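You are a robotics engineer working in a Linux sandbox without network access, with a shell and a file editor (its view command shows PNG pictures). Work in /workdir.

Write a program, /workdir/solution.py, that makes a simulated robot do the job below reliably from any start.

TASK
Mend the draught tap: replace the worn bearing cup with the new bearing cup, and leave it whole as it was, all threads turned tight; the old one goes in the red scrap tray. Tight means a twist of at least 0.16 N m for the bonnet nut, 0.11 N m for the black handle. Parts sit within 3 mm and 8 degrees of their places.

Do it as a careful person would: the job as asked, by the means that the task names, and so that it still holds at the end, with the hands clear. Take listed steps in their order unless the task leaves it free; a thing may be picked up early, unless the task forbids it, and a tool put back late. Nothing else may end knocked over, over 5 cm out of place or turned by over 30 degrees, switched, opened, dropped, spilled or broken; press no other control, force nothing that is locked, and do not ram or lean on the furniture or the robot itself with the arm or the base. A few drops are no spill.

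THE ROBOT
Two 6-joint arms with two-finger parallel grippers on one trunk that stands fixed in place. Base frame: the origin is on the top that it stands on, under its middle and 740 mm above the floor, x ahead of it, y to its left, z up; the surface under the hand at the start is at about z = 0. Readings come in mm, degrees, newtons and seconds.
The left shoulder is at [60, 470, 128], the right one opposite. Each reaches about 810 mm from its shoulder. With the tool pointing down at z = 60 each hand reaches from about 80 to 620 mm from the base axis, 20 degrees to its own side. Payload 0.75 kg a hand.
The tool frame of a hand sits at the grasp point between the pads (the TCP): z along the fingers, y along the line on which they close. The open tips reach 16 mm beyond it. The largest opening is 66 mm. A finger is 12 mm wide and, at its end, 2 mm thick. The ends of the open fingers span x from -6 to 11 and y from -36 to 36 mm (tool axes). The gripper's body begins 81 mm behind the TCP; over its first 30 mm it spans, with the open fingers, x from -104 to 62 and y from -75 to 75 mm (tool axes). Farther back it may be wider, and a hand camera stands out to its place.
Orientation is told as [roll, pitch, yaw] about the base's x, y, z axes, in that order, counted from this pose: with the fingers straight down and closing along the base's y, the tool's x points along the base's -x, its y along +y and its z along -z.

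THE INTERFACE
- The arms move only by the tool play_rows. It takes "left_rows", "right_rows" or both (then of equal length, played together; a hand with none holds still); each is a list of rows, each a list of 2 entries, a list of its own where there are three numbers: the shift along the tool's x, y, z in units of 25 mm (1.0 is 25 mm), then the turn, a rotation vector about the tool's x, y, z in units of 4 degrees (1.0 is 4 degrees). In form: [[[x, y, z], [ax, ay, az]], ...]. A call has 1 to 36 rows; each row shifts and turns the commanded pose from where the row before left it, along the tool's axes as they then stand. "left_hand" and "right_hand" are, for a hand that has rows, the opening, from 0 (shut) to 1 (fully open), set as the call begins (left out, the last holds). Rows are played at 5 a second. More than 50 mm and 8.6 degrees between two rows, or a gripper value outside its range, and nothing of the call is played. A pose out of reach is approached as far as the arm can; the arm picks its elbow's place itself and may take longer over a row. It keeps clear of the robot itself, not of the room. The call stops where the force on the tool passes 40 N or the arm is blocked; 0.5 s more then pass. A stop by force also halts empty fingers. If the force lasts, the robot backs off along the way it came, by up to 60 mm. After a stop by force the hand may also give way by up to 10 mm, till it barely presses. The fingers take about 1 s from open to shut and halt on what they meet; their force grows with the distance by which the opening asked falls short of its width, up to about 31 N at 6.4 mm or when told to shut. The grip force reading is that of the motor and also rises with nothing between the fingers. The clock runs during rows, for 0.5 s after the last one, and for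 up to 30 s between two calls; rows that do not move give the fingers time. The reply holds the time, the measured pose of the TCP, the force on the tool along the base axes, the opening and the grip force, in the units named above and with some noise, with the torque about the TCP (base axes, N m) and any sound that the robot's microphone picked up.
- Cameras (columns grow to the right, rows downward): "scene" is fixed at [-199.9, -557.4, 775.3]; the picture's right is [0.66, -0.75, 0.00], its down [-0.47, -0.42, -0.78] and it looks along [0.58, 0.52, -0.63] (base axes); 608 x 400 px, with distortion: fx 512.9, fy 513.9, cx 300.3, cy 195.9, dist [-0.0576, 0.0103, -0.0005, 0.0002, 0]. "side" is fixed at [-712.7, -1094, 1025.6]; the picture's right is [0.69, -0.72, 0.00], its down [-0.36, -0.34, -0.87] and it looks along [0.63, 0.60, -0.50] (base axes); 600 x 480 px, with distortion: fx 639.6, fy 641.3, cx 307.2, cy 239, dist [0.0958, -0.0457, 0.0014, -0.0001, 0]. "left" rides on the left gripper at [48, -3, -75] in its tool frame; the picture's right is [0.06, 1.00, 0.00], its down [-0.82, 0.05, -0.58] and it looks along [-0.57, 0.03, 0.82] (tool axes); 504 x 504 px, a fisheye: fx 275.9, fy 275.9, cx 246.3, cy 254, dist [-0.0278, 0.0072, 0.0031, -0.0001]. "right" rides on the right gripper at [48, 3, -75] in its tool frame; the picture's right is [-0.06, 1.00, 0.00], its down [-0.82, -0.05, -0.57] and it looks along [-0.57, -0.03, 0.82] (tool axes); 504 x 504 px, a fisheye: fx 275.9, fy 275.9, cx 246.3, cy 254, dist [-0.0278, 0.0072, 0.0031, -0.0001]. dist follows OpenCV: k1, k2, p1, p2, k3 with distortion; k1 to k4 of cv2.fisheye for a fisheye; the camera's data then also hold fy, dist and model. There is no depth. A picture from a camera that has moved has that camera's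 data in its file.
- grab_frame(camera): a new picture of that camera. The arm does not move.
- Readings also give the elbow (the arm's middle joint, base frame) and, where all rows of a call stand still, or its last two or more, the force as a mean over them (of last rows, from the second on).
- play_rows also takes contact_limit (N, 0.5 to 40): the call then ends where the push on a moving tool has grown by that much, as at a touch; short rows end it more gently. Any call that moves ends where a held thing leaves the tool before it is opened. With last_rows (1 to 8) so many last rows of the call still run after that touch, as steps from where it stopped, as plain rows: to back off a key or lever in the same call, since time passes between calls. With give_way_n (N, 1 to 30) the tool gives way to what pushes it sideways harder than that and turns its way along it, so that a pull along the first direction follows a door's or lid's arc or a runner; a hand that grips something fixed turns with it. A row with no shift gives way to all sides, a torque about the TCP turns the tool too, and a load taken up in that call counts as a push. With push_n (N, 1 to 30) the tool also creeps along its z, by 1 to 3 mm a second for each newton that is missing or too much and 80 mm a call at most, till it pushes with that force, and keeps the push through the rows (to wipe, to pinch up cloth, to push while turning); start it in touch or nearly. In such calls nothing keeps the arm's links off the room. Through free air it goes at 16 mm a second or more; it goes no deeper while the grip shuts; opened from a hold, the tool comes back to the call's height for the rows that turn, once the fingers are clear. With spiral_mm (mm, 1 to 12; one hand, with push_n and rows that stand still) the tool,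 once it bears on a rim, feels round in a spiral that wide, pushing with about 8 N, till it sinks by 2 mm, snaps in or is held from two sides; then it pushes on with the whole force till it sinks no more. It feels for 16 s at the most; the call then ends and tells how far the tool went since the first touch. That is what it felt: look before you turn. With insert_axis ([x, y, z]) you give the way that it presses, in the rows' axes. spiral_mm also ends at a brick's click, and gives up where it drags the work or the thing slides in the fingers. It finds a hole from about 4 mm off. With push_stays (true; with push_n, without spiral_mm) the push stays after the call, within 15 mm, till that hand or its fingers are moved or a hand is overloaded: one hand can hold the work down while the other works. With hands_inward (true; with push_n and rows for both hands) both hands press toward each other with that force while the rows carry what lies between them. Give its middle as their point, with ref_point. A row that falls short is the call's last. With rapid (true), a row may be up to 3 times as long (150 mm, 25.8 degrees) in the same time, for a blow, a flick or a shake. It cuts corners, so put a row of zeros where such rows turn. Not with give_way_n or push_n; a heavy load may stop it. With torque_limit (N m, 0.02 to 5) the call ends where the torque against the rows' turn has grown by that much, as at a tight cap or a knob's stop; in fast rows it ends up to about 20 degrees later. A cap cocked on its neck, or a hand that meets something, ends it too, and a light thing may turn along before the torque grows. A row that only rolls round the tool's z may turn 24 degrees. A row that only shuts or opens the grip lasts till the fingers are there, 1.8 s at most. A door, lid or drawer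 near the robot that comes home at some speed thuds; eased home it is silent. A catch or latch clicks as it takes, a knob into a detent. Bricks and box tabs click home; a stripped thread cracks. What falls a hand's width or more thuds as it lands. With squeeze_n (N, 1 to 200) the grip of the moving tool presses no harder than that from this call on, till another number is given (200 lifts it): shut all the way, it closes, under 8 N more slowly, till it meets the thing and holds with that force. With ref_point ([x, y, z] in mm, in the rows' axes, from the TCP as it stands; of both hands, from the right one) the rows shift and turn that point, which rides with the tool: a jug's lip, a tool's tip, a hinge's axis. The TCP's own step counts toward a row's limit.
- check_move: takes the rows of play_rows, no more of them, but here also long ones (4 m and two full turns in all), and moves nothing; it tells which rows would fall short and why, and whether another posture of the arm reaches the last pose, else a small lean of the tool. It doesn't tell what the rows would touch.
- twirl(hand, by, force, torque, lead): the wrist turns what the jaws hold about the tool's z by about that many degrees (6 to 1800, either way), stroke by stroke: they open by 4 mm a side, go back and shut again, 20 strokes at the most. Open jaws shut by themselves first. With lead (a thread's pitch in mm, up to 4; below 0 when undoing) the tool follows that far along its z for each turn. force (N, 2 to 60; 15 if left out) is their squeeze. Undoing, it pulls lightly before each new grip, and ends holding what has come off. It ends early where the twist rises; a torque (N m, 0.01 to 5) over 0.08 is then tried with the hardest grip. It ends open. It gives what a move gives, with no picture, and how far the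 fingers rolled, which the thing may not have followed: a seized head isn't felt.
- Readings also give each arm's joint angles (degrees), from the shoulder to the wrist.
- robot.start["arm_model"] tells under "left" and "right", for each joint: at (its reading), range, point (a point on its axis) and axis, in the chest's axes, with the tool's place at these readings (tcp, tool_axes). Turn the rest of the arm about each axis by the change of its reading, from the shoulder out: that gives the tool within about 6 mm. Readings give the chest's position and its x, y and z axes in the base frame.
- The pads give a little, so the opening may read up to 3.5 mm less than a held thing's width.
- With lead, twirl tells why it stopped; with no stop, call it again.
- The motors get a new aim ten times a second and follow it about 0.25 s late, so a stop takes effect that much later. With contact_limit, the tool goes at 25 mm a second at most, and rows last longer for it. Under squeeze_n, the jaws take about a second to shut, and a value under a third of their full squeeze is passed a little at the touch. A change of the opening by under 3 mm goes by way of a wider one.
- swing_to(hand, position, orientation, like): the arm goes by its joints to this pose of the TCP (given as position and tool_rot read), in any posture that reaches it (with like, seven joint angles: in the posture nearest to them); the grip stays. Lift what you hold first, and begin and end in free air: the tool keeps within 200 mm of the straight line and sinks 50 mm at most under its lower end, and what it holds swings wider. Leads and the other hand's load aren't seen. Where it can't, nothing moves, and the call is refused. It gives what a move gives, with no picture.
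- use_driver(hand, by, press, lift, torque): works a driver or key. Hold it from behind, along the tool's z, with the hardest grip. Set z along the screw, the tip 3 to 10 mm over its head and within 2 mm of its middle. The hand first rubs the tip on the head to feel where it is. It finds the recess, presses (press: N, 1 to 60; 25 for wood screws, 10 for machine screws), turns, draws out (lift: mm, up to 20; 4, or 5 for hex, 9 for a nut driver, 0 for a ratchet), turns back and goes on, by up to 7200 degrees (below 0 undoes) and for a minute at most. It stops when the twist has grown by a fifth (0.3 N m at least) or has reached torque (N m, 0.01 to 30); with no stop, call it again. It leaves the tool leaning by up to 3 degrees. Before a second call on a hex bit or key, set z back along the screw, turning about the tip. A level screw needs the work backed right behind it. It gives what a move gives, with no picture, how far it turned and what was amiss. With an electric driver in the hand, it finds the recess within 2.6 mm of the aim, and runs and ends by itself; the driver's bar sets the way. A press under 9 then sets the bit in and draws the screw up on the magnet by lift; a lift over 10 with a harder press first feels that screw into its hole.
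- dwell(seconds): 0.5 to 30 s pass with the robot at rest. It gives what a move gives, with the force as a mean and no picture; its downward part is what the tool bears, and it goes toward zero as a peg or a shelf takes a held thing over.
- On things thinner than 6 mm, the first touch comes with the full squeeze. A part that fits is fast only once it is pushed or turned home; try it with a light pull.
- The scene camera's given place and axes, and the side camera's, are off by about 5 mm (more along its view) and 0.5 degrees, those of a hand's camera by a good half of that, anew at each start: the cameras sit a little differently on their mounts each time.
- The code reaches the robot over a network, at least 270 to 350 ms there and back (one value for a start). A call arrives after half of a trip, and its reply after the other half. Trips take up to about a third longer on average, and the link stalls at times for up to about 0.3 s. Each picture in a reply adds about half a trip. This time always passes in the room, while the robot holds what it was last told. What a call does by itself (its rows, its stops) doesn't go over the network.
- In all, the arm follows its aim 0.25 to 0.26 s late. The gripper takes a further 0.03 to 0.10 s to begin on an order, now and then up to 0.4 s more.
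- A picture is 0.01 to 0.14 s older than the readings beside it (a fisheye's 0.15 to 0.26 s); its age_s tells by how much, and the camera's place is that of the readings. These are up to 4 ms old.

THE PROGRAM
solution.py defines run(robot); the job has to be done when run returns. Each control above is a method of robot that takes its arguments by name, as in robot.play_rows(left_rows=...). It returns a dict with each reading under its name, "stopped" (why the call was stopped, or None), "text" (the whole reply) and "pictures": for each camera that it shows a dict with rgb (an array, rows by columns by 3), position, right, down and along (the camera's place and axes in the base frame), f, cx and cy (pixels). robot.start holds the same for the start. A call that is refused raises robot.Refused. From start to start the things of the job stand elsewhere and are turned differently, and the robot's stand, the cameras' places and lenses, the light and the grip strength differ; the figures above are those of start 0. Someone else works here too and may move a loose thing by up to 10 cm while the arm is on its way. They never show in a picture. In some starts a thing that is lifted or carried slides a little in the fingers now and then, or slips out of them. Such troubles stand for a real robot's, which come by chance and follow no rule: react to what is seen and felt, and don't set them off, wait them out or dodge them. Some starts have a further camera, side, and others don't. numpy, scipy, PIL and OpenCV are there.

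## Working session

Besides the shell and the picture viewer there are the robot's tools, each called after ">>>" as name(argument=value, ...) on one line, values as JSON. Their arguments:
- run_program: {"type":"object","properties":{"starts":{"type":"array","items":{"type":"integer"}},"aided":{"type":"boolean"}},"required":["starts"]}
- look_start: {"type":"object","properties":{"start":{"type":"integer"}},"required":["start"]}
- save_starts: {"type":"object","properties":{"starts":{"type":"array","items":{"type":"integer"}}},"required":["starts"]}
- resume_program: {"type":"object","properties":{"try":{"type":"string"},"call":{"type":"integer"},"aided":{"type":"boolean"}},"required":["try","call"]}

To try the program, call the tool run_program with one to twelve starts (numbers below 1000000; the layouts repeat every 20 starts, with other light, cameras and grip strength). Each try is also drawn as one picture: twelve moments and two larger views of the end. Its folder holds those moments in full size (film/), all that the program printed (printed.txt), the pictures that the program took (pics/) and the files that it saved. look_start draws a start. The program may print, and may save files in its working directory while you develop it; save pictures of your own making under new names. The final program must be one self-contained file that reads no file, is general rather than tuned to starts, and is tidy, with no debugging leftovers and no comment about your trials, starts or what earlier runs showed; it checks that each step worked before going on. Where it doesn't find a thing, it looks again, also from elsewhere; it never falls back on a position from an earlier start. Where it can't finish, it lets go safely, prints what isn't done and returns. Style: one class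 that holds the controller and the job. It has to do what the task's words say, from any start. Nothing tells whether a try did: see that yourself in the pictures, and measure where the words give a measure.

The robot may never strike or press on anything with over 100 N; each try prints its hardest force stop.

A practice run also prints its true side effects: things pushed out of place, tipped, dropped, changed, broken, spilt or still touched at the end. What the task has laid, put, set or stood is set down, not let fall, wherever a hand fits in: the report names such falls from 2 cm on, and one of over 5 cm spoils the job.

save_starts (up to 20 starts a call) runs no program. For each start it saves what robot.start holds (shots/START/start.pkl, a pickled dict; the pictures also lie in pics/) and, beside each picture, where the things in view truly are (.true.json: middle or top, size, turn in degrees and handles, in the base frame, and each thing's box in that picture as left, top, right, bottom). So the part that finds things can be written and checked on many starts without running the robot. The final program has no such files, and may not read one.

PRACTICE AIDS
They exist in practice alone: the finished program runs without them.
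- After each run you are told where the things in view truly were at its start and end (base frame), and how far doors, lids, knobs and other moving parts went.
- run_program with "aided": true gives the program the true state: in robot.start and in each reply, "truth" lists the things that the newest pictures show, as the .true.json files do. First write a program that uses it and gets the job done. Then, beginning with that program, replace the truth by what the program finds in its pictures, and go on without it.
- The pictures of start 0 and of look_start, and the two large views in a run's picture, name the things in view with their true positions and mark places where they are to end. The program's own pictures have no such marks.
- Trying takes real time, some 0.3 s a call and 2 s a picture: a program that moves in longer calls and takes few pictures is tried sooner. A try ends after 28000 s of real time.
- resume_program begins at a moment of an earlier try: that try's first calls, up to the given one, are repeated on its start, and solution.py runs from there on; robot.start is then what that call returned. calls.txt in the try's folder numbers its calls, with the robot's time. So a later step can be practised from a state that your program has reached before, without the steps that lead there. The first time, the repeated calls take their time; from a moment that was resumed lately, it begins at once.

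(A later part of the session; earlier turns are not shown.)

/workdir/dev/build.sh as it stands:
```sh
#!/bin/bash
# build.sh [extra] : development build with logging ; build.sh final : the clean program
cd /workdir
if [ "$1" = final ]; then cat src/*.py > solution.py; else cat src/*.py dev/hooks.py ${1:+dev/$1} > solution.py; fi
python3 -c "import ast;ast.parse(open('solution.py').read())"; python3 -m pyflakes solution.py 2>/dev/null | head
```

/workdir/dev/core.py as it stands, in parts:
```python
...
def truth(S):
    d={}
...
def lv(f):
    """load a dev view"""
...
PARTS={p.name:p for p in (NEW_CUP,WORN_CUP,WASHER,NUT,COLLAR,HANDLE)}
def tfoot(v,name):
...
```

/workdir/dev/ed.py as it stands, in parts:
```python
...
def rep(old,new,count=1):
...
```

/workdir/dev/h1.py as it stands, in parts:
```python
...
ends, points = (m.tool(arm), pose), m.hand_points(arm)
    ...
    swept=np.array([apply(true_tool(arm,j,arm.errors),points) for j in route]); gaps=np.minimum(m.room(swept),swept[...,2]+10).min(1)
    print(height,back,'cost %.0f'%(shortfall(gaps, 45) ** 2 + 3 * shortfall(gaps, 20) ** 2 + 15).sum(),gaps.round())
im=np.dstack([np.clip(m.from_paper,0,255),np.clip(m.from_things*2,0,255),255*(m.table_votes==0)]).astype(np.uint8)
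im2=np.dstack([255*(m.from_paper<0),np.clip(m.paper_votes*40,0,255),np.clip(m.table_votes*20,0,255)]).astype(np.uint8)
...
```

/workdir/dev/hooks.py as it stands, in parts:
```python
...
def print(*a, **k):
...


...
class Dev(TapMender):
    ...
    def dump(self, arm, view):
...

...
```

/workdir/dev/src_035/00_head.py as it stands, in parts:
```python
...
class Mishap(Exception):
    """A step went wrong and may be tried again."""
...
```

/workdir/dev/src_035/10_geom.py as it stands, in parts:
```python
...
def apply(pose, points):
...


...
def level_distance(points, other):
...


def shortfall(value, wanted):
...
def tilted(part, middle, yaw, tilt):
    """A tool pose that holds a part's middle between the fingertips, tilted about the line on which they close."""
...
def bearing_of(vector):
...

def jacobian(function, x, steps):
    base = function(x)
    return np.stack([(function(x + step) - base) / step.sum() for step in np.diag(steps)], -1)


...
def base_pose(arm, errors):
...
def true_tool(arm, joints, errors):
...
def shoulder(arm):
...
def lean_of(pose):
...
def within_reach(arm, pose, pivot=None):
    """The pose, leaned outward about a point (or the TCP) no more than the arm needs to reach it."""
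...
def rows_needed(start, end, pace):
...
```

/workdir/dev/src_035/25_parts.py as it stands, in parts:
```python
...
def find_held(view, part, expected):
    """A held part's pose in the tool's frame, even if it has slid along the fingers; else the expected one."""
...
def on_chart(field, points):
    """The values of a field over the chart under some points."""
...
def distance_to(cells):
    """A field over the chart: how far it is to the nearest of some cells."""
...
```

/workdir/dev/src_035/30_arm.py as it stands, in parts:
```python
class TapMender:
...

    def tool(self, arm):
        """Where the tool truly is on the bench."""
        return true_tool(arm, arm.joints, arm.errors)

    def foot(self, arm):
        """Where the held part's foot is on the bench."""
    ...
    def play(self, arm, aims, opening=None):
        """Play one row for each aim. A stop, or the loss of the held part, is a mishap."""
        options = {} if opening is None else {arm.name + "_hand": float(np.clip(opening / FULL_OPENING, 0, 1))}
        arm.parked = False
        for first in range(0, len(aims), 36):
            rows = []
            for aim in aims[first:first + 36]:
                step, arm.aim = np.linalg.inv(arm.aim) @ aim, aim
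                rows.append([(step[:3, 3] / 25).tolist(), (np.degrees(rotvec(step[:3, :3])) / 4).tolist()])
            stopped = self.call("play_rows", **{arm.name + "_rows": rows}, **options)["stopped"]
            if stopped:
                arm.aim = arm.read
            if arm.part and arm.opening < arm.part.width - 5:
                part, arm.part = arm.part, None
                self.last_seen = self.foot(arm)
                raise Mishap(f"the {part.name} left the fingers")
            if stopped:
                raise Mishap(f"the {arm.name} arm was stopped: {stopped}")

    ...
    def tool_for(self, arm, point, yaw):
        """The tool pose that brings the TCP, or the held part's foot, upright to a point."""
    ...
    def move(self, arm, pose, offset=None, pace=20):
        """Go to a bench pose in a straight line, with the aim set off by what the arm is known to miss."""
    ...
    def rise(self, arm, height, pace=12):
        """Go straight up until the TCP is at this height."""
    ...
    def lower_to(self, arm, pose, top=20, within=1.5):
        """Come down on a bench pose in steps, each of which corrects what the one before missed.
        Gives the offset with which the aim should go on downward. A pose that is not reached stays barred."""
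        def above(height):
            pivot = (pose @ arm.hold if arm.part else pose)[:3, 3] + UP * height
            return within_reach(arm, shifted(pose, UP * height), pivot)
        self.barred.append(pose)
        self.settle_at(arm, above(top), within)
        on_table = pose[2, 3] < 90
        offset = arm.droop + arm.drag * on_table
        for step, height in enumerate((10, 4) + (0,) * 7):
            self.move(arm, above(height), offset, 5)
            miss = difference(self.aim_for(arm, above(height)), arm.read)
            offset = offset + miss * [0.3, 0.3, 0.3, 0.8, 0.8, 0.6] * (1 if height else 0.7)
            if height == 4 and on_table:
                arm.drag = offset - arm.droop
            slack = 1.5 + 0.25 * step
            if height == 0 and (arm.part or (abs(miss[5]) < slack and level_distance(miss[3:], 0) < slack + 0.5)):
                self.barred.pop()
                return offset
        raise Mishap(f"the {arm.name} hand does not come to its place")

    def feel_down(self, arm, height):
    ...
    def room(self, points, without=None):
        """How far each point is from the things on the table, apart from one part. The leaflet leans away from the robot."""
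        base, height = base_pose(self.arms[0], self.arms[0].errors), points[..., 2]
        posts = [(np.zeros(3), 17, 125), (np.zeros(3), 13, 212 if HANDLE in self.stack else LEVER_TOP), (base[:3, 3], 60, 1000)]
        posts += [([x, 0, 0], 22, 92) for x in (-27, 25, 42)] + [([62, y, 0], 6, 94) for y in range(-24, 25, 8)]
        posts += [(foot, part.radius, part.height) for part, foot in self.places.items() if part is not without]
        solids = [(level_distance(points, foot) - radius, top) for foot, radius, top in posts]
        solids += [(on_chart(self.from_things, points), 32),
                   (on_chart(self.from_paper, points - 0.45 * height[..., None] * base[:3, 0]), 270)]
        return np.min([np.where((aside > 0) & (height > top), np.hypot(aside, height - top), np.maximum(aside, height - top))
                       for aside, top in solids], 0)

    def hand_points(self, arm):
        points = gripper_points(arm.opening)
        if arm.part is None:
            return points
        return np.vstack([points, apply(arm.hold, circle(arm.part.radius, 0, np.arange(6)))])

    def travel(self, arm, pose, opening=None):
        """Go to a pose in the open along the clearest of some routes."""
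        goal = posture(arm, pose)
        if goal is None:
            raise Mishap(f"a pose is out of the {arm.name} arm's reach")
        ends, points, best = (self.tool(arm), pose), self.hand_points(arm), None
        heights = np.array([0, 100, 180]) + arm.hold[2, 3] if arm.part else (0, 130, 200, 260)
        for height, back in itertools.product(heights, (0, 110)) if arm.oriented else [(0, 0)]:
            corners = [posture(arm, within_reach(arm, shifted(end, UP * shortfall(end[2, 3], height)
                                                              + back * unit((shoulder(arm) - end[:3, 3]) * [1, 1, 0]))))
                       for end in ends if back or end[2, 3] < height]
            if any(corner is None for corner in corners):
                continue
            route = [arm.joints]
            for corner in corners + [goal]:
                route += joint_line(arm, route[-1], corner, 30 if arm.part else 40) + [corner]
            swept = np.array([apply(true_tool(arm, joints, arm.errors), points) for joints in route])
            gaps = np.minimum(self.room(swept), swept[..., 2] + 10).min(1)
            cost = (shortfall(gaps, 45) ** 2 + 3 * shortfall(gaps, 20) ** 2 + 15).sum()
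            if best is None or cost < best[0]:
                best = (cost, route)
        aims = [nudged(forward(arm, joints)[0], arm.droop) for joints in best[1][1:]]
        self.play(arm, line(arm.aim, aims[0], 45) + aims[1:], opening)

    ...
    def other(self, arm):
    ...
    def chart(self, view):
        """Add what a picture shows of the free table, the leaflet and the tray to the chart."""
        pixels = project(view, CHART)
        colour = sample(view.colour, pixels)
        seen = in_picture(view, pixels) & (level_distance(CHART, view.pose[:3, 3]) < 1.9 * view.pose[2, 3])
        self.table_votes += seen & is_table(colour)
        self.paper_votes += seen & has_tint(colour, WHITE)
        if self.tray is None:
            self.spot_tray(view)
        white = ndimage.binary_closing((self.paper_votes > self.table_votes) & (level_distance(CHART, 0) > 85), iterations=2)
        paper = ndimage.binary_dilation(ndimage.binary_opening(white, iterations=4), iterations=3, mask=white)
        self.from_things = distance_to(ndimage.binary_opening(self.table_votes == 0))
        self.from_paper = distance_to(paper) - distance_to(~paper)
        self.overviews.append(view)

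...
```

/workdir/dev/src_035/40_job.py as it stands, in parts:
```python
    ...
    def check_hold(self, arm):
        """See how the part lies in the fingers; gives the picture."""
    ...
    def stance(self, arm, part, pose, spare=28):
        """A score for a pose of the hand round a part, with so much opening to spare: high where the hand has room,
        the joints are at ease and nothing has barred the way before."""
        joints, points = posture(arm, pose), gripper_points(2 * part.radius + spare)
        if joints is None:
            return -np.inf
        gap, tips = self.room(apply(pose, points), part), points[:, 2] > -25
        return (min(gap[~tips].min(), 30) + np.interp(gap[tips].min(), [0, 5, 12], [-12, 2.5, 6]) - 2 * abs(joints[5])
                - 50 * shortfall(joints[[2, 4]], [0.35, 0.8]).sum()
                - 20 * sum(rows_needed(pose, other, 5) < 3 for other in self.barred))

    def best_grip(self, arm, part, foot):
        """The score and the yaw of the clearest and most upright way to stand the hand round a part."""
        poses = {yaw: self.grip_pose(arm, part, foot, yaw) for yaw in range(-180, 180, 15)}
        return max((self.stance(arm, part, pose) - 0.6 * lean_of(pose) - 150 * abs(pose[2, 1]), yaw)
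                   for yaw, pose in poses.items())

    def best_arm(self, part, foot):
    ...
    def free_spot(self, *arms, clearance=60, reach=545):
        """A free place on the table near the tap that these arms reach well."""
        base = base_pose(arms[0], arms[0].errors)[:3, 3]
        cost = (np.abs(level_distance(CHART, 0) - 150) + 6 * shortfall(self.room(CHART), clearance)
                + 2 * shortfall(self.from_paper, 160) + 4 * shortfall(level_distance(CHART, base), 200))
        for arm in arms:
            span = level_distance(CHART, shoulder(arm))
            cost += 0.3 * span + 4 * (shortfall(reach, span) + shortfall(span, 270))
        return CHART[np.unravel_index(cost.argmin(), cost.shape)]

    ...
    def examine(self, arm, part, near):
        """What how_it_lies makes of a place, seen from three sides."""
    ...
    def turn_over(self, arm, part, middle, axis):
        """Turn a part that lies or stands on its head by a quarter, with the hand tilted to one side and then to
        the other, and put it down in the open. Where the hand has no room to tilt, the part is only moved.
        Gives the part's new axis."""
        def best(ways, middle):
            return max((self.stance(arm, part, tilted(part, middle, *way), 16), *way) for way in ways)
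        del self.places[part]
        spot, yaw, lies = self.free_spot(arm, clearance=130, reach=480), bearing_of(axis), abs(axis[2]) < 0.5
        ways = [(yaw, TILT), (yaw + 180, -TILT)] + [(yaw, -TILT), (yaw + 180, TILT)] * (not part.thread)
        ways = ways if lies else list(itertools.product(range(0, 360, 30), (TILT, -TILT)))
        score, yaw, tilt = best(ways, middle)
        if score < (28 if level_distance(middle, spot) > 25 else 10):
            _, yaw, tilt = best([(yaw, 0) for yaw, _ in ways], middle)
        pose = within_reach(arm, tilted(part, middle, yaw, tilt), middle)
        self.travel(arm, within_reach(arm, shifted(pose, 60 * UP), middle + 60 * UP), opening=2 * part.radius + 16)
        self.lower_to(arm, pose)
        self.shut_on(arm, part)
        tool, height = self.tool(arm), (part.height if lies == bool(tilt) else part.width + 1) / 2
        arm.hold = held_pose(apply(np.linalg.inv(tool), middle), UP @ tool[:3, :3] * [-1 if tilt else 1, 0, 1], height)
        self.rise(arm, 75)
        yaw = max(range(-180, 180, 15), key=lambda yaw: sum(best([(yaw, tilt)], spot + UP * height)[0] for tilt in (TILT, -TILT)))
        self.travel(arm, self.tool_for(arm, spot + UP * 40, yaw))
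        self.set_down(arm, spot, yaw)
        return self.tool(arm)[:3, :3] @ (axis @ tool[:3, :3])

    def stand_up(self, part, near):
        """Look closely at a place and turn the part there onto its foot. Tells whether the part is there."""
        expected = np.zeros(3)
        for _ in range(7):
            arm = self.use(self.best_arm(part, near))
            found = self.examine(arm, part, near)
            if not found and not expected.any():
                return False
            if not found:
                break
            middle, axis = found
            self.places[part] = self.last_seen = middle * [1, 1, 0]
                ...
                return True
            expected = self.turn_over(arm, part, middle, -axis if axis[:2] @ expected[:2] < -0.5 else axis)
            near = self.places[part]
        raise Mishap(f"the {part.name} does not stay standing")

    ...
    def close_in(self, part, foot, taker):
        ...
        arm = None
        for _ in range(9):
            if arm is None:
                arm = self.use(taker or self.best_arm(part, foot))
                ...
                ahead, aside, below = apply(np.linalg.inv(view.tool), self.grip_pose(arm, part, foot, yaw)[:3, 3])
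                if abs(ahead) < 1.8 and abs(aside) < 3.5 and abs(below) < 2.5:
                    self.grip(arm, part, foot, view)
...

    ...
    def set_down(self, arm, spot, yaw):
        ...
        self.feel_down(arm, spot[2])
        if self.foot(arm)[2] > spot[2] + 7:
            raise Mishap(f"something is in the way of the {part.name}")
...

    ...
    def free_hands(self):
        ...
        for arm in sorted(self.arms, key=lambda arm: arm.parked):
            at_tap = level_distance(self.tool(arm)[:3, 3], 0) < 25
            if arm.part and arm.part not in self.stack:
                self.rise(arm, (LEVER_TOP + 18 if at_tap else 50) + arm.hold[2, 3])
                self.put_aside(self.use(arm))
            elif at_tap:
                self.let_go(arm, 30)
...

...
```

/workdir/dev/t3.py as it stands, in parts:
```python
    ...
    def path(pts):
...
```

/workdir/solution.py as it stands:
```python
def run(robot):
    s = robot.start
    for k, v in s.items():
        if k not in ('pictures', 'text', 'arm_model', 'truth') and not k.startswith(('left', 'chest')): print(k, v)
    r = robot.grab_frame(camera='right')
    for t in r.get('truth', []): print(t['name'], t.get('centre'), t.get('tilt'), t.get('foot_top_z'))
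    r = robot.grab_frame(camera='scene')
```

View /workdir/dev/a.png

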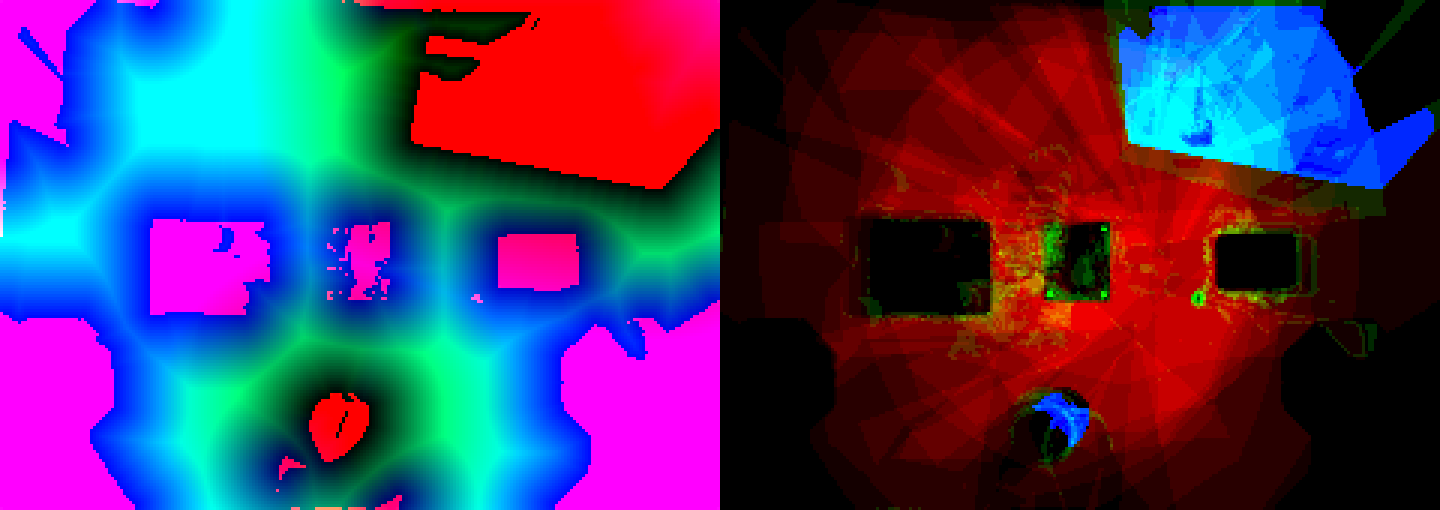

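View /workdir/dev/b.png

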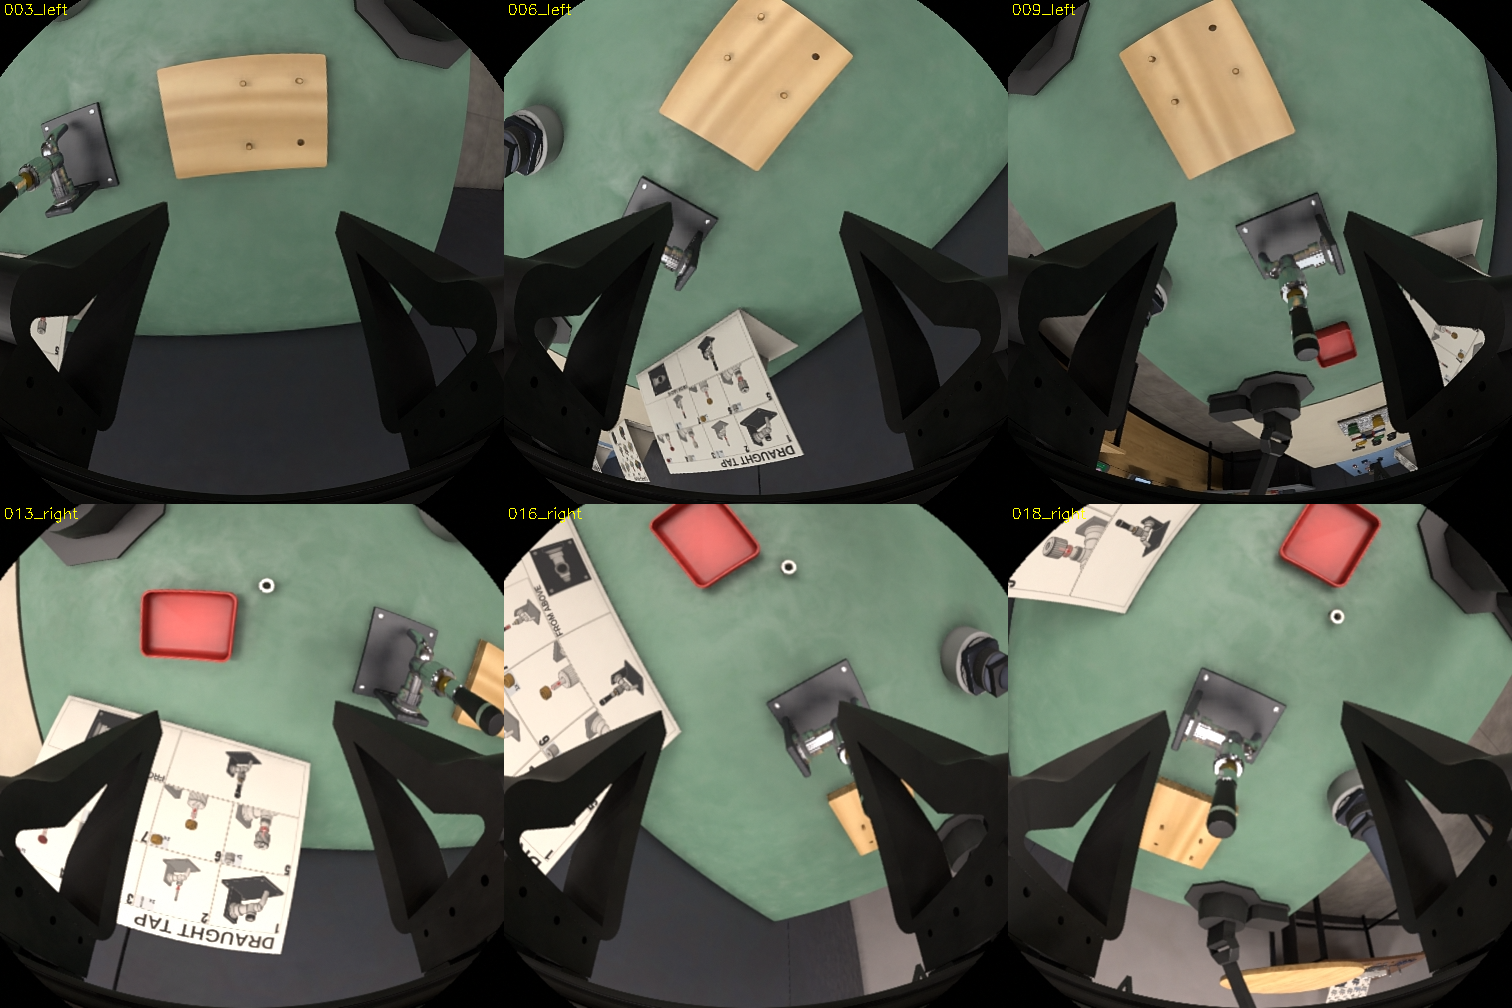

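```bash
cd /workdir; cat > dev/h2.py <<'E'
import sys; sys.path.insert(0,'/workdir/dev')
from core import *
import collections
R=collections.defaultdict(list)
for f in sorted(glob.glob('/workdir/runs/03[1-4]_*/v*check_hold.pkl')):
    v=lv(f); d=v.d
    if not d['part'] or d['part'] not in v.truth or v.tool is None: continue
    part=PARTS[d['part']]; t=v.truth[part.name]
    if t['tilt']>20: continue
    true=apply(np.linalg.inv(v.tool),tfoot(v,part.name))
    h=find_held(v,part,d['hold'])
    R[part.name].append(np.r_[(d['hold'][:3,3]-true)[[0,2]],(h[:3,3]-true)[[0,2]],v.d['pose'] is not None and locate is not None])
    R[part.name][-1]=(f[14:],R[part.name][-1][:4],true)
pickle.dump(dict(R),open('/workdir/dev/h2.pkl','wb'))
for k,L in R.items():
    E=np.array([l[1] for l in L]); print(k,len(E),'exp-true med',np.median(E[:,:2],0),'sd',E[:,:2].std(0),'| fit-true med',np.median(E[:,2:],0),'sd',E[:,2:].std(0),'worst z',np.sort(E[:,3])[[0,1,2,-3,-2,-1]].round(1))
    for l in L:
        if abs(l[1][3])>4.5: print('    ',l[0],l[1],l[2])
E
time python3 dev/h2.py
```

```text
black handle 142 exp-true med [0.56 0.1 ] sd [1.02 1.79] | fit-true med [0.57 0.45] sd [1.02 0.73] worst z [-6.4 -0.9 -0.5  1.5  1.7  1.8]
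     034_start115/v057_r_check_hold.pkl [-1.33 -6.61  7.64 -6.37] [ 1.68  0.26 57.15]
brass collar 146 exp-true med [ 0.46 -0.24] sd [1.02 0.91] | fit-true med [ 0.84 -0.49] sd [0.78 0.8 ] worst z [-2.7 -2.6 -2.2  1.2  1.6  1.6]
bonnet nut 145 exp-true med [ 0.33 -0.57] sd [1.04 2.14] | fit-true med [ 0.98 -1.14] sd [0.78 0.47] worst z [-2.3 -2.2 -2.1 -0.   0.2  0.4]
friction washer 154 exp-true med [ 0.46 -0.5 ] sd [0.8  0.78] | fit-true med [ 0.96 -1.06] sd [0.73 0.74] worst z [-3.2 -3.  -2.7  0.4  0.4  0.6]
worn bearing cup 90 exp-true med [ 0.16 -0.29] sd [1.42 1.24] | fit-true med [0.21 0.31] sd [1.23 0.96] worst z [-2.1 -1.9 -1.8  1.8  1.9  1.9]
new bearing cup 156 exp-true med [0.67 0.06] sd [0.73 0.85] | fit-true med [ 0.63 -0.  ] sd [0.78 1.3 ] worst z [-2.5 -1.8 -1.5  3.   3.2 11.2]
     034_start110/v283_l_check_hold.pkl [ 0.55  0.2  -3.22 11.18] [ 1.17 -0.21 23.18]
real	6m20.937s
user	5m55.536s
sys	0m20.983s
```

```bash
cd /workdir/dev; cat ed.py | head -40; cat > e10.py <<'E'
from ed import *
rep('''        white = ndimage.binary_closing((self.paper_votes > self.table_votes) & (level_distance(CHART, 0) > 85), iterations=2)
        paper = ndimage.binary_dilation(ndimage.binary_opening(white, iterations=4), iterations=3, mask=white)
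        self.from_things = distance_to(ndimage.binary_opening(self.table_votes == 0))
''','''        apart = (level_distance(CHART, 0) > 85) & (level_distance(CHART, self.base()[:3, 3]) > 160)
        white = ndimage.binary_closing((self.paper_votes > self.table_votes) & apart, iterations=2)
        paper = ndimage.binary_dilation(ndimage.binary_opening(white, iterations=4), iterations=3, mask=white)
        plate = ((CHART[..., :2] > PLATE[0:4:2]) & (CHART[..., :2] < PLATE[1:4:2])).all(-1)
        self.from_things = distance_to(ndimage.binary_opening(self.table_votes == 0) | plate)
''')
rep('''    def tool(self, arm):
''','''    def base(self):
        """Where the robot's base is on the bench."""
        return base_pose(self.arms[0], self.arms[0].errors)

    def tool(self, arm):
''')
rep('''base, height = base_pose(self.arms[0], self.arms[0].errors), points[..., 2]''','''base, height = self.base(), points[..., 2]''')
rep('''        base = base_pose(arms[0], arms[0].errors)[:3, 3]
''','')
rep('''4 * shortfall(level_distance(CHART, base), 200))''','''4 * shortfall(level_distance(CHART, self.base()[:3, 3]), 200))''')
rep('''            if stopped:
                raise Mishap(f"the {arm.name} arm was stopped''','''            if stopped:
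                self.barred.append(self.tool(arm))
                raise Mishap(f"the {arm.name} arm was stopped''')
rep('''        Gives the offset with which the aim should go on downward. A pose that is not reached stays barred."""''',
'''        Gives the offset with which the aim should go on downward. A pose that is not reached stays barred;
        it is no mishap where the table stops the fingertips a little short."""''')
rep('''        raise Mishap(f"the {arm.name} hand does not come to its place")
''','''        if not on_table or abs(miss[5]) > 7 or level_distance(miss[3:], 0) > 5:
            raise Mishap(f"the {arm.name} hand does not come to its place")
        return offset
''')
rep('''    def hand_points(self, arm):
''','''    def bars(self, pose):
        """How often the hand has been stopped near this pose."""
        return sum(rows_needed(pose, other, 8) < 3 for other in self.barred)

    def hand_points(self, arm):
''')
rep('''            swept = np.array([apply(true_tool(arm, joints, arm.errors), points) for joints in route])
''','''            tools = [true_tool(arm, joints, arm.errors) for joints in route]
            swept = np.array([apply(tool, points) for tool in tools])
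''')
rep('''3 * shortfall(gaps, 20) ** 2 + 15).sum()
''','''3 * shortfall(gaps, 20) ** 2 + 15).sum() + 3000 * sum(map(self.bars, tools))
''')
rep('''                - 50 * shortfall(joints[[2, 4]], [0.35, 0.8]).sum()
                - 20 * sum(rows_needed(pose, other, 5) < 3 for other in self.barred))''',
'''                - 50 * shortfall(joints[[2, 4]], [0.35, 0.8]).sum() - 150 * abs(pose[2, 1]) - 20 * self.bars(pose))''')
rep('''        the joints are at ease and nothing has barred the way before."""''','''        the joints are at ease, the fingertips are level and nothing has barred the way before."""''')
rep('''        return max((self.stance(arm, part, pose) - 0.6 * lean_of(pose) - 150 * abs(pose[2, 1]), yaw)
                   for yaw, pose in poses.items())
''','''        return max((self.stance(arm, part, pose) - 0.6 * lean_of(pose), yaw) for yaw, pose in poses.items())

    def best_tilt(self, arm, part, middle, ways):
        """The score, yaw and tilt of the best of some ways to take a part by its middle. An untilted hand may lean."""
        poses = {way: tilted(part, middle, *way) for way in ways}
        return max((self.stance(arm, part, pose if tilt else within_reach(arm, pose, middle), 16), yaw, tilt)
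                   for (yaw, tilt), pose in poses.items())
''')
rep('''        def best(ways, middle):
            return max((self.stance(arm, part, tilted(part, middle, *way), 16), *way) for way in ways)
        del self.places[part]
        spot, yaw, lies = self.free_spot(arm, clearance=130, reach=480), bearing_of(axis), abs(axis[2]) < 0.5
        ways = [(yaw, TILT), (yaw + 180, -TILT)] + [(yaw, -TILT), (yaw + 180, TILT)] * (not part.thread)
        ways = ways if lies else list(itertools.product(range(0, 360, 30), (TILT, -TILT)))
        score, yaw, tilt = best(ways, middle)
        if score < (28 if level_distance(middle, spot) > 25 else 10):
            _, yaw, tilt = best([(yaw, 0) for yaw, _ in ways], middle)
''','''        del self.places[part]
        spot, lies = self.free_spot(arm, clearance=130, reach=480), abs(axis[2]) < 0.5
        ways = ways_across(axis, TILT, -TILT)
        score, yaw, tilt = self.best_tilt(arm, part, middle, (ways[0], ways[-1]) if lies and part.thread else ways)
        if score < (28 if level_distance(middle, spot) > 25 else 10):
            _, yaw, tilt = self.best_tilt(arm, part, middle, ways_across(axis, 0))
''')
rep('''        yaw = max(range(-180, 180, 15), key=lambda yaw: sum(best([(yaw, tilt)], spot + UP * height)[0] for tilt in (TILT, -TILT)))
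''','''        yaw = max(range(-180, 180, 15), key=lambda yaw: sum(
            self.best_tilt(arm, part, spot + UP * height, [(yaw, tilt)])[0] for tilt in (TILT, -TILT)))
''')
rep('''def jacobian(function''','''def ways_across(axis, *tilts):
    """Yaws at which the fingers close across a part's axis, each paired with these tilts."""
    yaws = (bearing_of(axis), bearing_of(axis) + 180) if abs(axis[2]) < 0.5 else range(0, 360, 30)
    return list(itertools.product(yaws, tilts))


def jacobian(function''')
rep('''        expected = np.zeros(3)
        for _ in range(7):
            arm = self.use(self.best_arm(part, near))
            found = self.examine(arm, part, near)
''','''        expected, arm = np.zeros(3), self.best_arm(part, near)
        for _ in range(8):
            found = self.examine(self.use(arm), part, near)
''')
rep('''            expected = self.turn_over(arm, part, middle, -axis if axis[:2] @ expected[:2] < -0.5 else axis)
            near = self.places[part]
''','''            mine, others = (self.best_tilt(one, part, middle, ways_across(axis, 0))[0] for one in (arm, self.other(arm)))
            if others > mine + 20:
                arm = self.other(arm)
            else:
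                expected = self.turn_over(arm, part, middle, -axis if axis[:2] @ expected[:2] < -0.5 else axis)
                arm = self.best_arm(part, self.places[part])
            near = self.places[part]
''')
rep('''        for _ in range(9):
            if arm is None:''','''        for tries in range(9):
            if arm is None:''')
rep('''abs(below) < 2.5:''','''abs(below) < max(2.5, 1.2 * tries):''')
rep('''if self.foot(arm)[2] > spot[2] + 7:''','''if self.foot(arm)[2] > spot[2] + 12:''')
rep('''            at_tap = level_distance(self.tool(arm)[:3, 3], 0) < 25
''','')
rep('''self.rise(arm, (LEVER_TOP + 18 if at_tap else 50) + arm.hold[2, 3])''','''self.rise(arm, LEVER_TOP + 18 + arm.hold[2, 3])''')
rep('''            elif at_tap:''','''            elif level_distance(self.tool(arm)[:3, 3], 0) < 25:''')
E
PYTHONPATH=. python3 e10.py; cd ..; diff -r dev/src_035 src | grep -c '^[<>]'; awk 'length>130' src/*.py; python3 dev/h1.py | tail -14; cat dev/z1.py
```

```text
import glob
def rep(old,new,count=1):
    hits=[f for f in sorted(glob.glob('/workdir/src/*.py')) if old in open(f).read()]
    assert len(hits)==1,(hits,old)
    s=open(hits[0]).read(); assert count==0 or s.count(old)==count,(s.count(old),old)
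    open(hits[0],'w').write(s.replace(old,new))
def redef(name,new,indent=''):
    """replace a whole def (with its body) by new text"""
    import re
    pat=re.compile(r'^'+indent+r'def '+name+r'\(.*?(?=^\n*'+indent+r'(?:def |class |# ---)|^\n*def |\Z)',re.S|re.M)
    hits=[f for f in sorted(glob.glob('/workdir/src/*.py')) if pat.search(open(f).read())]
    assert len(hits)==1,(hits,name)
    s=open(hits[0]).read(); m=pat.search(s)
    open(hits[0],'w').write(s[:m.start()]+(new.strip('\n')+'\n' if new.strip() else '')+(s[m.end():] if new.strip() else s[m.end():].lstrip('\n')))
def meth(name,new): redef(name,new,'    ')
91
[(np.float64(35.8), 105), (np.float64(35.7), 90), (np.float64(35.2), 120), (np.float64(35.2), 75), (np.float64(34.7), 135), (np.float64(34.7), 60), (np.float64(34.2), 150), (np.float64(34.2), 45)]
105 [ 97.57  -9.42 129.18   1.78  57.5   -6.73] [ 37.97  -8.96 131.38   0.6   61.39  -5.73] [[-175.  175.]
 [-104.   70.]
 [   2.  178.]
 [-175.  175.]
 [-105.  126.]
 [-175.  175.]]
23.651897562874176 0 cost 4230 [17. 18. 19. 20. 31. 38. 45. 33. 27. 29. 39. 34. 34.]
23.651897562874176 110 cost 2992 [17. 22. 23. 26. 35. 35. 39. 40. 40. 42. 45. 52. 57. 59. 59. 74. 76. 62. 34. 34.]
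123.65189756287418 0 cost 1734 [17. 42. 67. 67. 67. 67. 68. 72. 62. 55. 56. 55. 46. 40. 34. 34. 33. 34. 34.]
123.65189756287418 110 cost 1525 [ 17.  32.  45.  55.  65.  75.  75.  77.  77.  76.  77.  78.  82.  84.  86.  86.  98. 100.  77.  55.  34.  34.]
203.65189756287418 0 cost 2735 [ 17.  42.  67.  94. 121. 147. 147. 147. 147. 141. 119.  91.  71.  63.  60.  46.  40.  34.  34.  30.  28.  28.  30.  34.  34.]
203.65189756287418 110 cost 1444 [ 17.  39.  60.  80.  99. 117. 134. 152. 152. 153. 153. 152. 152. 153. 155. 149. 144. 144. 121. 100.  81.  63.  48.  34.  34.]
[  16.49 -286.25   49.27] [-4.54 -0.02 23.89] 17.271941462783587 4.886683125540727


_Dev_play = Dev.play
def _play(self, arm, aims, opening=None):
    key = (arm.part and arm.part.name, self.steps[0][0].__name__ if self.steps else '')
    if not hasattr(self, 'drops'):
        self.rng = np.random.default_rng(int(abs(self.robot.start['left_position'][0]) * 10))
        choices = [(p.name, 'strip') for p in (HANDLE, COLLAR, NUT, WASHER)] + [(WORN_CUP.name, 'scrap')] + [(p.name, 'refit') for p in (NEW_CUP, WASHER, NUT, COLLAR, HANDLE)]
        self.drops = [choices[k] for k in self.rng.choice(10, 3, replace=False)]
        print('DROPS', self.drops)
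    if key in self.drops and self.stackname[-1] == 'travel' and 'turn_over' not in self.stackname and len(aims) > 4:
        self.drops.remove(key)
        k = int(self.rng.integers(len(aims) // 3, len(aims) - 1))
        _Dev_play(self, arm, aims[:k], opening)
        part, arm.part = arm.part, None
        print('DROPPING', key, 'at', self.foot(arm))
        _Dev_play(self, arm, aims[k:k + 2], part.width + 10)
        arm.part = part
        return _Dev_play(self, arm, [arm.aim], 0)
    return _Dev_play(self, arm, aims, opening)
Dev.play = _play
```

```bash
cd /workdir; cat > dev/z2.py <<'E'


_Dev_put = Dev.put_aside
def _put(self, arm, *takers):
    if not hasattr(self, 'far'):
        self.rng2 = np.random.default_rng(int(abs(self.robot.start['left_position'][1]) * 10))
        self.far = [(HANDLE, COLLAR, NUT, WASHER)[k].name for k in self.rng2.choice(4, 2, replace=False)]
    if arm.part.name in self.far:
        self.far.remove(arm.part.name)
        part = arm.part
        for _ in range(2000):
            spot = apply(self.base(), [self.rng2.uniform(400, 610), self.rng2.uniform(-100, 330), 0]) * [1, 1, 0]
            if self.room(spot[None])[0] > 55 and on_chart(self.from_paper, spot) > 110 and 600 < level_distance(spot, shoulder(arm)) < 745 \
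                    and min(level_distance(spot, shoulder(a)) for a in self.arms) > 590: break
        else:
            return _Dev_put(self, arm, *takers)
        yaw = self.best_grip(arm, part, spot)[1]
        self.travel(arm, self.tool_for(arm, spot + UP * 60, yaw))
        self.move(arm, self.tool_for(arm, spot + UP * 30, yaw))
        print('DROPPING', part.name, 'at', self.foot(arm), 'lean', lean_of(self.tool(arm)))
        arm.part = None
        Dev.play(self, arm, [arm.aim], part.width + 10)
        self.rise(arm, 120)
        arm.part = part
        return Dev.play(self, arm, [arm.aim], 0)
    return _Dev_put(self, arm, *takers)
Dev.put_aside = _put
E
dev/build.sh z2.py
```

```text
(no output)
```

>>> run_program(starts=[140,141,143,145,147,149,151,153], aided=true)

```text
start 140: the program ran to its end; ended at 1279 s after 587 calls; force stops 0; side effects: none; picture: runs/039_start140/film.png
truly, at the start (base frame, mm): new bearing cup middle [401.0, -24.0, 9.0], turned 54.0 degrees; brass collar middle [345.0, 70.0, 130.0], turned -90.0 degrees; bonnet nut middle [345.0, 70.0, 109.0], turned -90.0 degrees; black handle middle [345.0, 70.0, 174.0], turned -90.0 degrees; tap scrap top [208.0, -101.0, 4.0], turned 129.0 degrees; red scrap tray middle [208.0, -101.0, 14.0], turned 129.0 degrees; peg board middle [345.0, 320.0, 16.0], turned -90.0 degrees; leaflet middle [595.0, -271.0, 133.0], turned -100.0 degrees
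truly, at the end (base frame, mm): new bearing cup middle [345.0, 70.0, 103.0], turned 64.0 degrees; brass collar middle [345.0, 70.0, 130.0], turned 88.0 degrees; bonnet nut middle [345.0, 70.0, 109.0], turned -113.0 degrees; black handle middle [345.0, 70.0, 174.0], turned -83.0 degrees; worn bearing cup middle [208.0, -106.0, 13.0], turned -72.0 degrees; tap scrap top [208.0, -101.0, 4.0], turned 129.0 degrees; peg board middle [345.0, 320.0, 16.0], turned -90.0 degrees; leaflet middle [595.0, -271.0, 133.0], turned -100.0 degrees
Trying again: the brass collar left the fingers.
Trying again: the bonnet nut left the fingers.

start 141: the program ran to its end; ended at 1360 s after 612 calls; force stops 0; side effects: none; picture: runs/039_start141/film.png
truly, at the start (base frame, mm): new bearing cup middle [357.0, -128.0, 9.0], turned 139.0 degrees; brass collar middle [245.0, 20.0, 130.0], turned -90.0 degrees; bonnet nut middle [245.0, 20.0, 109.0], turned -90.0 degrees; black handle middle [245.0, 20.0, 174.0], turned -90.0 degrees; tap scrap top [255.0, -270.0, 4.0], turned -90.0 degrees; red scrap tray middle [255.0, -270.0, 14.0], turned -90.0 degrees; leaflet middle [549.0, -196.0, 133.0], turned -89.0 degrees; peg board middle [245.0, 270.0, 16.0], turned -90.0 degrees
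truly, at the end (base frame, mm): new bearing cup middle [245.0, 20.0, 103.0], turned -157.0 degrees; brass collar middle [245.0, 20.0, 130.0], turned -91.0 degrees; bonnet nut middle [245.0, 20.0, 109.0], turned -37.0 degrees; black handle middle [245.0, 20.0, 174.0], turned -77.0 degrees; worn bearing cup middle [255.0, -268.0, 13.0], turned -134.0 degrees; tap scrap top [255.0, -270.0, 4.0], turned -90.0 degrees; peg board middle [245.0, 270.0, 16.0], turned -90.0 degrees; red scrap tray middle [255.0, -270.0, 14.0], turned -90.0 degrees; leaflet middle [549.0, -196.0, 133.0], turned -89.0 degrees
Trying again: the black handle left the fingers.
Trying again: the friction washer left the fingers.
Trying again: the new bearing cup left the fingers.

start 143: the program ran to its end; ended at 1259 s after 574 calls; force stops 0; side effects: none; picture: runs/039_start143/film.png
truly, at the start (base frame, mm): new bearing cup middle [310.0, -230.0, 9.0], turned -139.0 degrees; brass collar middle [345.0, -30.0, 130.0], turned -90.0 degrees; bonnet nut middle [345.0, -30.0, 109.0], turned -90.0 degrees; black handle middle [345.0, -30.0, 174.0], turned -90.0 degrees; tap scrap top [355.0, -320.0, 4.0], turned -90.0 degrees; peg board middle [345.0, 220.0, 16.0], turned -90.0 degrees; red scrap tray middle [355.0, -320.0, 14.0], turned -90.0 degrees; leaflet middle [519.0, -348.0, 133.0], turned -91.0 degrees
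truly, at the end (base frame, mm): ball lever middle [345.0, -30.0, 111.0], turned -87.0 degrees; new bearing cup middle [310.0, -230.0, 9.0], turned -139.0 degrees; friction washer middle [624.0, 60.0, 4.0], turned 44.0 degrees; brass collar middle [217.0, -103.0, 6.0], turned 165.0 degrees; bonnet nut middle [202.0, -33.0, 16.0], turned -23.0 degrees; black handle middle [272.0, -156.0, 38.0], turned 79.0 degrees; worn bearing cup middle [345.0, -30.0, 104.0], turned -88.0 degrees; tap scrap top [355.0, -320.0, 4.0], turned -90.0 degrees; peg board middle [345.0, 220.0, 16.0], turned -90.0 degrees; red scrap tray middle [355.0, -320.0, 14.0], turned -90.0 degrees; leaflet middle [519.0, -348.0, 133.0], turned -91.0 degrees
Trying again: the black handle left the fingers.
Trying again: the friction washer left the fingers.
Trying again: the hand did not get round the friction washer.
Trying again: the hand did not get round the friction washer.
Trying again: the left hand does not come to its place.
Trying again: the left hand does not come to its place.
Trying again: the left hand does not come to its place.
Trying again: the left hand does not come to its place.
Traceback (most recent call last):
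  File "solution.py", line 1834, in run
    try: s.mend()
         ~~~~~~^^
  File "solution.py", line 1651, in mend
    self.attempt(*self.steps[0])
    ~~~~~~~~~~~~^^^^^^^^^^^^^^^^
  File "solution.py", line 1642, in attempt
    raise Unfinished(trouble)
<run_path>.Unfinished: the left hand does not come to its place

Giving up: the left hand does not come to its place.
Not done: strip the friction washer, scrap the worn bearing cup, refit the new bearing cup, refit the friction washer, refit the bonnet nut, refit the brass collar, refit the black handle, straighten the black handle

start 145: the program ran to its end; ended at 981 s after 469 calls; force stops 0; side effects: none; picture: runs/039_start145/film.png
truly, at the start (base frame, mm): new bearing cup middle [141.0, -136.0, 9.0], turned 158.0 degrees; brass collar middle [245.0, -30.0, 130.0], turned -90.0 degrees; bonnet nut middle [245.0, -30.0, 109.0], turned -90.0 degrees; black handle middle [245.0, -30.0, 174.0], turned -90.0 degrees; tap scrap top [275.0, -191.0, 4.0], turned 84.0 degrees; red scrap tray middle [275.0, -191.0, 14.0], turned 84.0 degrees; leaflet middle [560.0, -202.0, 133.0], turned -88.0 degrees; peg board middle [245.0, 220.0, 16.0], turned -90.0 degrees
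truly, at the end (base frame, mm): new bearing cup middle [245.0, -30.0, 103.0], turned -72.0 degrees; brass collar middle [245.0, -30.0, 130.0], turned -90.0 degrees; bonnet nut middle [245.0, -30.0, 109.0], turned 12.0 degrees; black handle middle [245.0, -30.0, 174.0], turned -31.0 degrees; worn bearing cup middle [279.0, -187.0, 13.0], turned -133.0 degrees; tap scrap top [275.0, -191.0, 4.0], turned 84.0 degrees; peg board middle [245.0, 220.0, 16.0], turned -90.0 degrees; red scrap tray middle [275.0, -191.0, 14.0], turned 84.0 degrees; leaflet middle [560.0, -202.0, 133.0], turned -88.0 degrees

start 147: the program ran to its end; ended at 1174 s after 534 calls; force stops 0; side effects: none; picture: runs/039_start147/film.png
truly, at the start (base frame, mm): new bearing cup middle [235.0, -132.0, 9.0], turned -117.0 degrees; brass collar middle [345.0, 70.0, 130.0], turned -90.0 degrees; bonnet nut middle [345.0, 70.0, 109.0], turned -90.0 degrees; black handle middle [345.0, 70.0, 174.0], turned -90.0 degrees; tap scrap top [335.0, -89.0, 4.0], turned 80.0 degrees; red scrap tray middle [335.0, -89.0, 14.0], turned 80.0 degrees; peg board middle [345.0, 320.0, 16.0], turned -90.0 degrees; leaflet middle [608.0, -234.0, 133.0], turned -80.0 degrees
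truly, at the end (base frame, mm): new bearing cup middle [345.0, 70.0, 103.0], turned -152.0 degrees; brass collar middle [345.0, 70.0, 130.0], turned -92.0 degrees; bonnet nut middle [345.0, 70.0, 109.0], turned -41.0 degrees; black handle middle [345.0, 70.0, 174.0], turned -92.0 degrees; worn bearing cup middle [333.0, -90.0, 13.0], turned -59.0 degrees; tap scrap top [336.0, -90.0, 4.0], turned 80.0 degrees; peg board middle [345.0, 320.0, 16.0], turned -90.0 degrees; leaflet middle [608.0, -234.0, 133.0], turned -80.0 degrees
Trying again: the black handle left the fingers.
Trying again: the brass collar left the fingers.

start 149: the program ran to its end; ended at 1318 s after 612 calls; force stops 0; side effects: none; picture: runs/039_start149/film.png
truly, at the start (base frame, mm): new bearing cup middle [196.0, -228.0, 9.0], turned -1.0 degrees; brass collar middle [245.0, -30.0, 130.0], turned -90.0 degrees; bonnet nut middle [245.0, -30.0, 109.0], turned -90.0 degrees; black handle middle [245.0, -30.0, 174.0], turned -90.0 degrees; tap scrap top [255.0, -320.0, 4.0], turned -90.0 degrees; leaflet middle [507.0, -341.0, 133.0], turned -101.0 degrees; red scrap tray middle [255.0, -320.0, 14.0], turned -90.0 degrees; peg board middle [245.0, 220.0, 16.0], turned -90.0 degrees
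truly, at the end (base frame, mm): new bearing cup middle [245.0, -30.0, 103.0], turned -4.0 degrees; brass collar middle [245.0, -30.0, 130.0], turned -91.0 degrees; bonnet nut middle [245.0, -30.0, 109.0], turned -78.0 degrees; black handle middle [245.0, -30.0, 174.0], turned 13.0 degrees; worn bearing cup middle [257.0, -319.0, 13.0], turned -134.0 degrees; tap scrap top [255.0, -320.0, 4.0], turned -90.0 degrees; red scrap tray middle [255.0, -320.0, 14.0], turned -90.0 degrees; leaflet middle [507.0, -341.0, 133.0], turned -101.0 degrees; peg board middle [245.0, 220.0, 16.0], turned -90.0 degrees
Trying again: the black handle left the fingers.
Trying again: the bonnet nut left the fingers.

start 151: the program ran to its end; ended at 1483 s after 646 calls; force stops 0; side effects: none; picture: runs/039_start151/film.png
truly, at the start (base frame, mm): new bearing cup middle [377.0, -157.0, 9.0], turned -31.0 degrees; brass collar middle [345.0, 20.0, 130.0], turned -90.0 degrees; bonnet nut middle [345.0, 20.0, 109.0], turned -90.0 degrees; black handle middle [345.0, 20.0, 174.0], turned -90.0 degrees; tap scrap top [221.0, -40.0, 4.0], turned -38.0 degrees; red scrap tray middle [221.0, -40.0, 14.0], turned -38.0 degrees; peg board middle [345.0, 270.0, 16.0], turned -90.0 degrees; leaflet middle [574.0, -218.0, 133.0], turned -95.0 degrees
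truly, at the end (base frame, mm): new bearing cup middle [345.0, 20.0, 103.0], turned -109.0 degrees; brass collar middle [345.0, 20.0, 130.0], turned -91.0 degrees; bonnet nut middle [345.0, 20.0, 109.0], turned 152.0 degrees; black handle middle [345.0, 20.0, 174.0], turned -82.0 degrees; worn bearing cup middle [220.0, -44.0, 13.0], turned -102.0 degrees; tap scrap top [221.0, -40.0, 4.0], turned -38.0 degrees; peg board middle [345.0, 270.0, 16.0], turned -90.0 degrees; leaflet middle [574.0, -218.0, 133.0], turned -95.0 degrees
Trying again: the brass collar left the fingers.
Trying again: the bonnet nut left the fingers.

start 153: the program ran to its end; ended at 1330 s after 601 calls; force stops 0; side effects: none; picture: runs/039_start153/film.png
truly, at the start (base frame, mm): new bearing cup middle [308.0, 131.0, 9.0], turned 32.0 degrees; brass collar middle [345.0, 20.0, 130.0], turned -90.0 degrees; bonnet nut middle [345.0, 20.0, 109.0], turned -90.0 degrees; black handle middle [345.0, 20.0, 174.0], turned -90.0 degrees; tap scrap top [344.0, -223.0, 4.0], turned -14.0 degrees; red scrap tray middle [344.0, -223.0, 14.0], turned -14.0 degrees; peg board middle [345.0, 270.0, 16.0], turned -90.0 degrees; leaflet middle [628.0, -177.0, 133.0], turned -92.0 degrees
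truly, at the end (base frame, mm): new bearing cup middle [345.0, 20.0, 104.0], turned -41.0 degrees; brass collar middle [345.0, 20.0, 130.0], turned -91.0 degrees; bonnet nut middle [345.0, 20.0, 109.0], turned 101.0 degrees; black handle middle [345.0, 20.0, 174.0], turned -83.0 degrees; worn bearing cup middle [346.0, -224.0, 13.0], turned 31.0 degrees; tap scrap top [344.0, -223.0, 4.0], turned -14.0 degrees; peg board middle [345.0, 270.0, 16.0], turned -90.0 degrees; red scrap tray middle [344.0, -223.0, 14.0], turned -14.0 degrees
Trying again: the brass collar left the fingers.
Trying again: the bonnet nut left the fingers.
```

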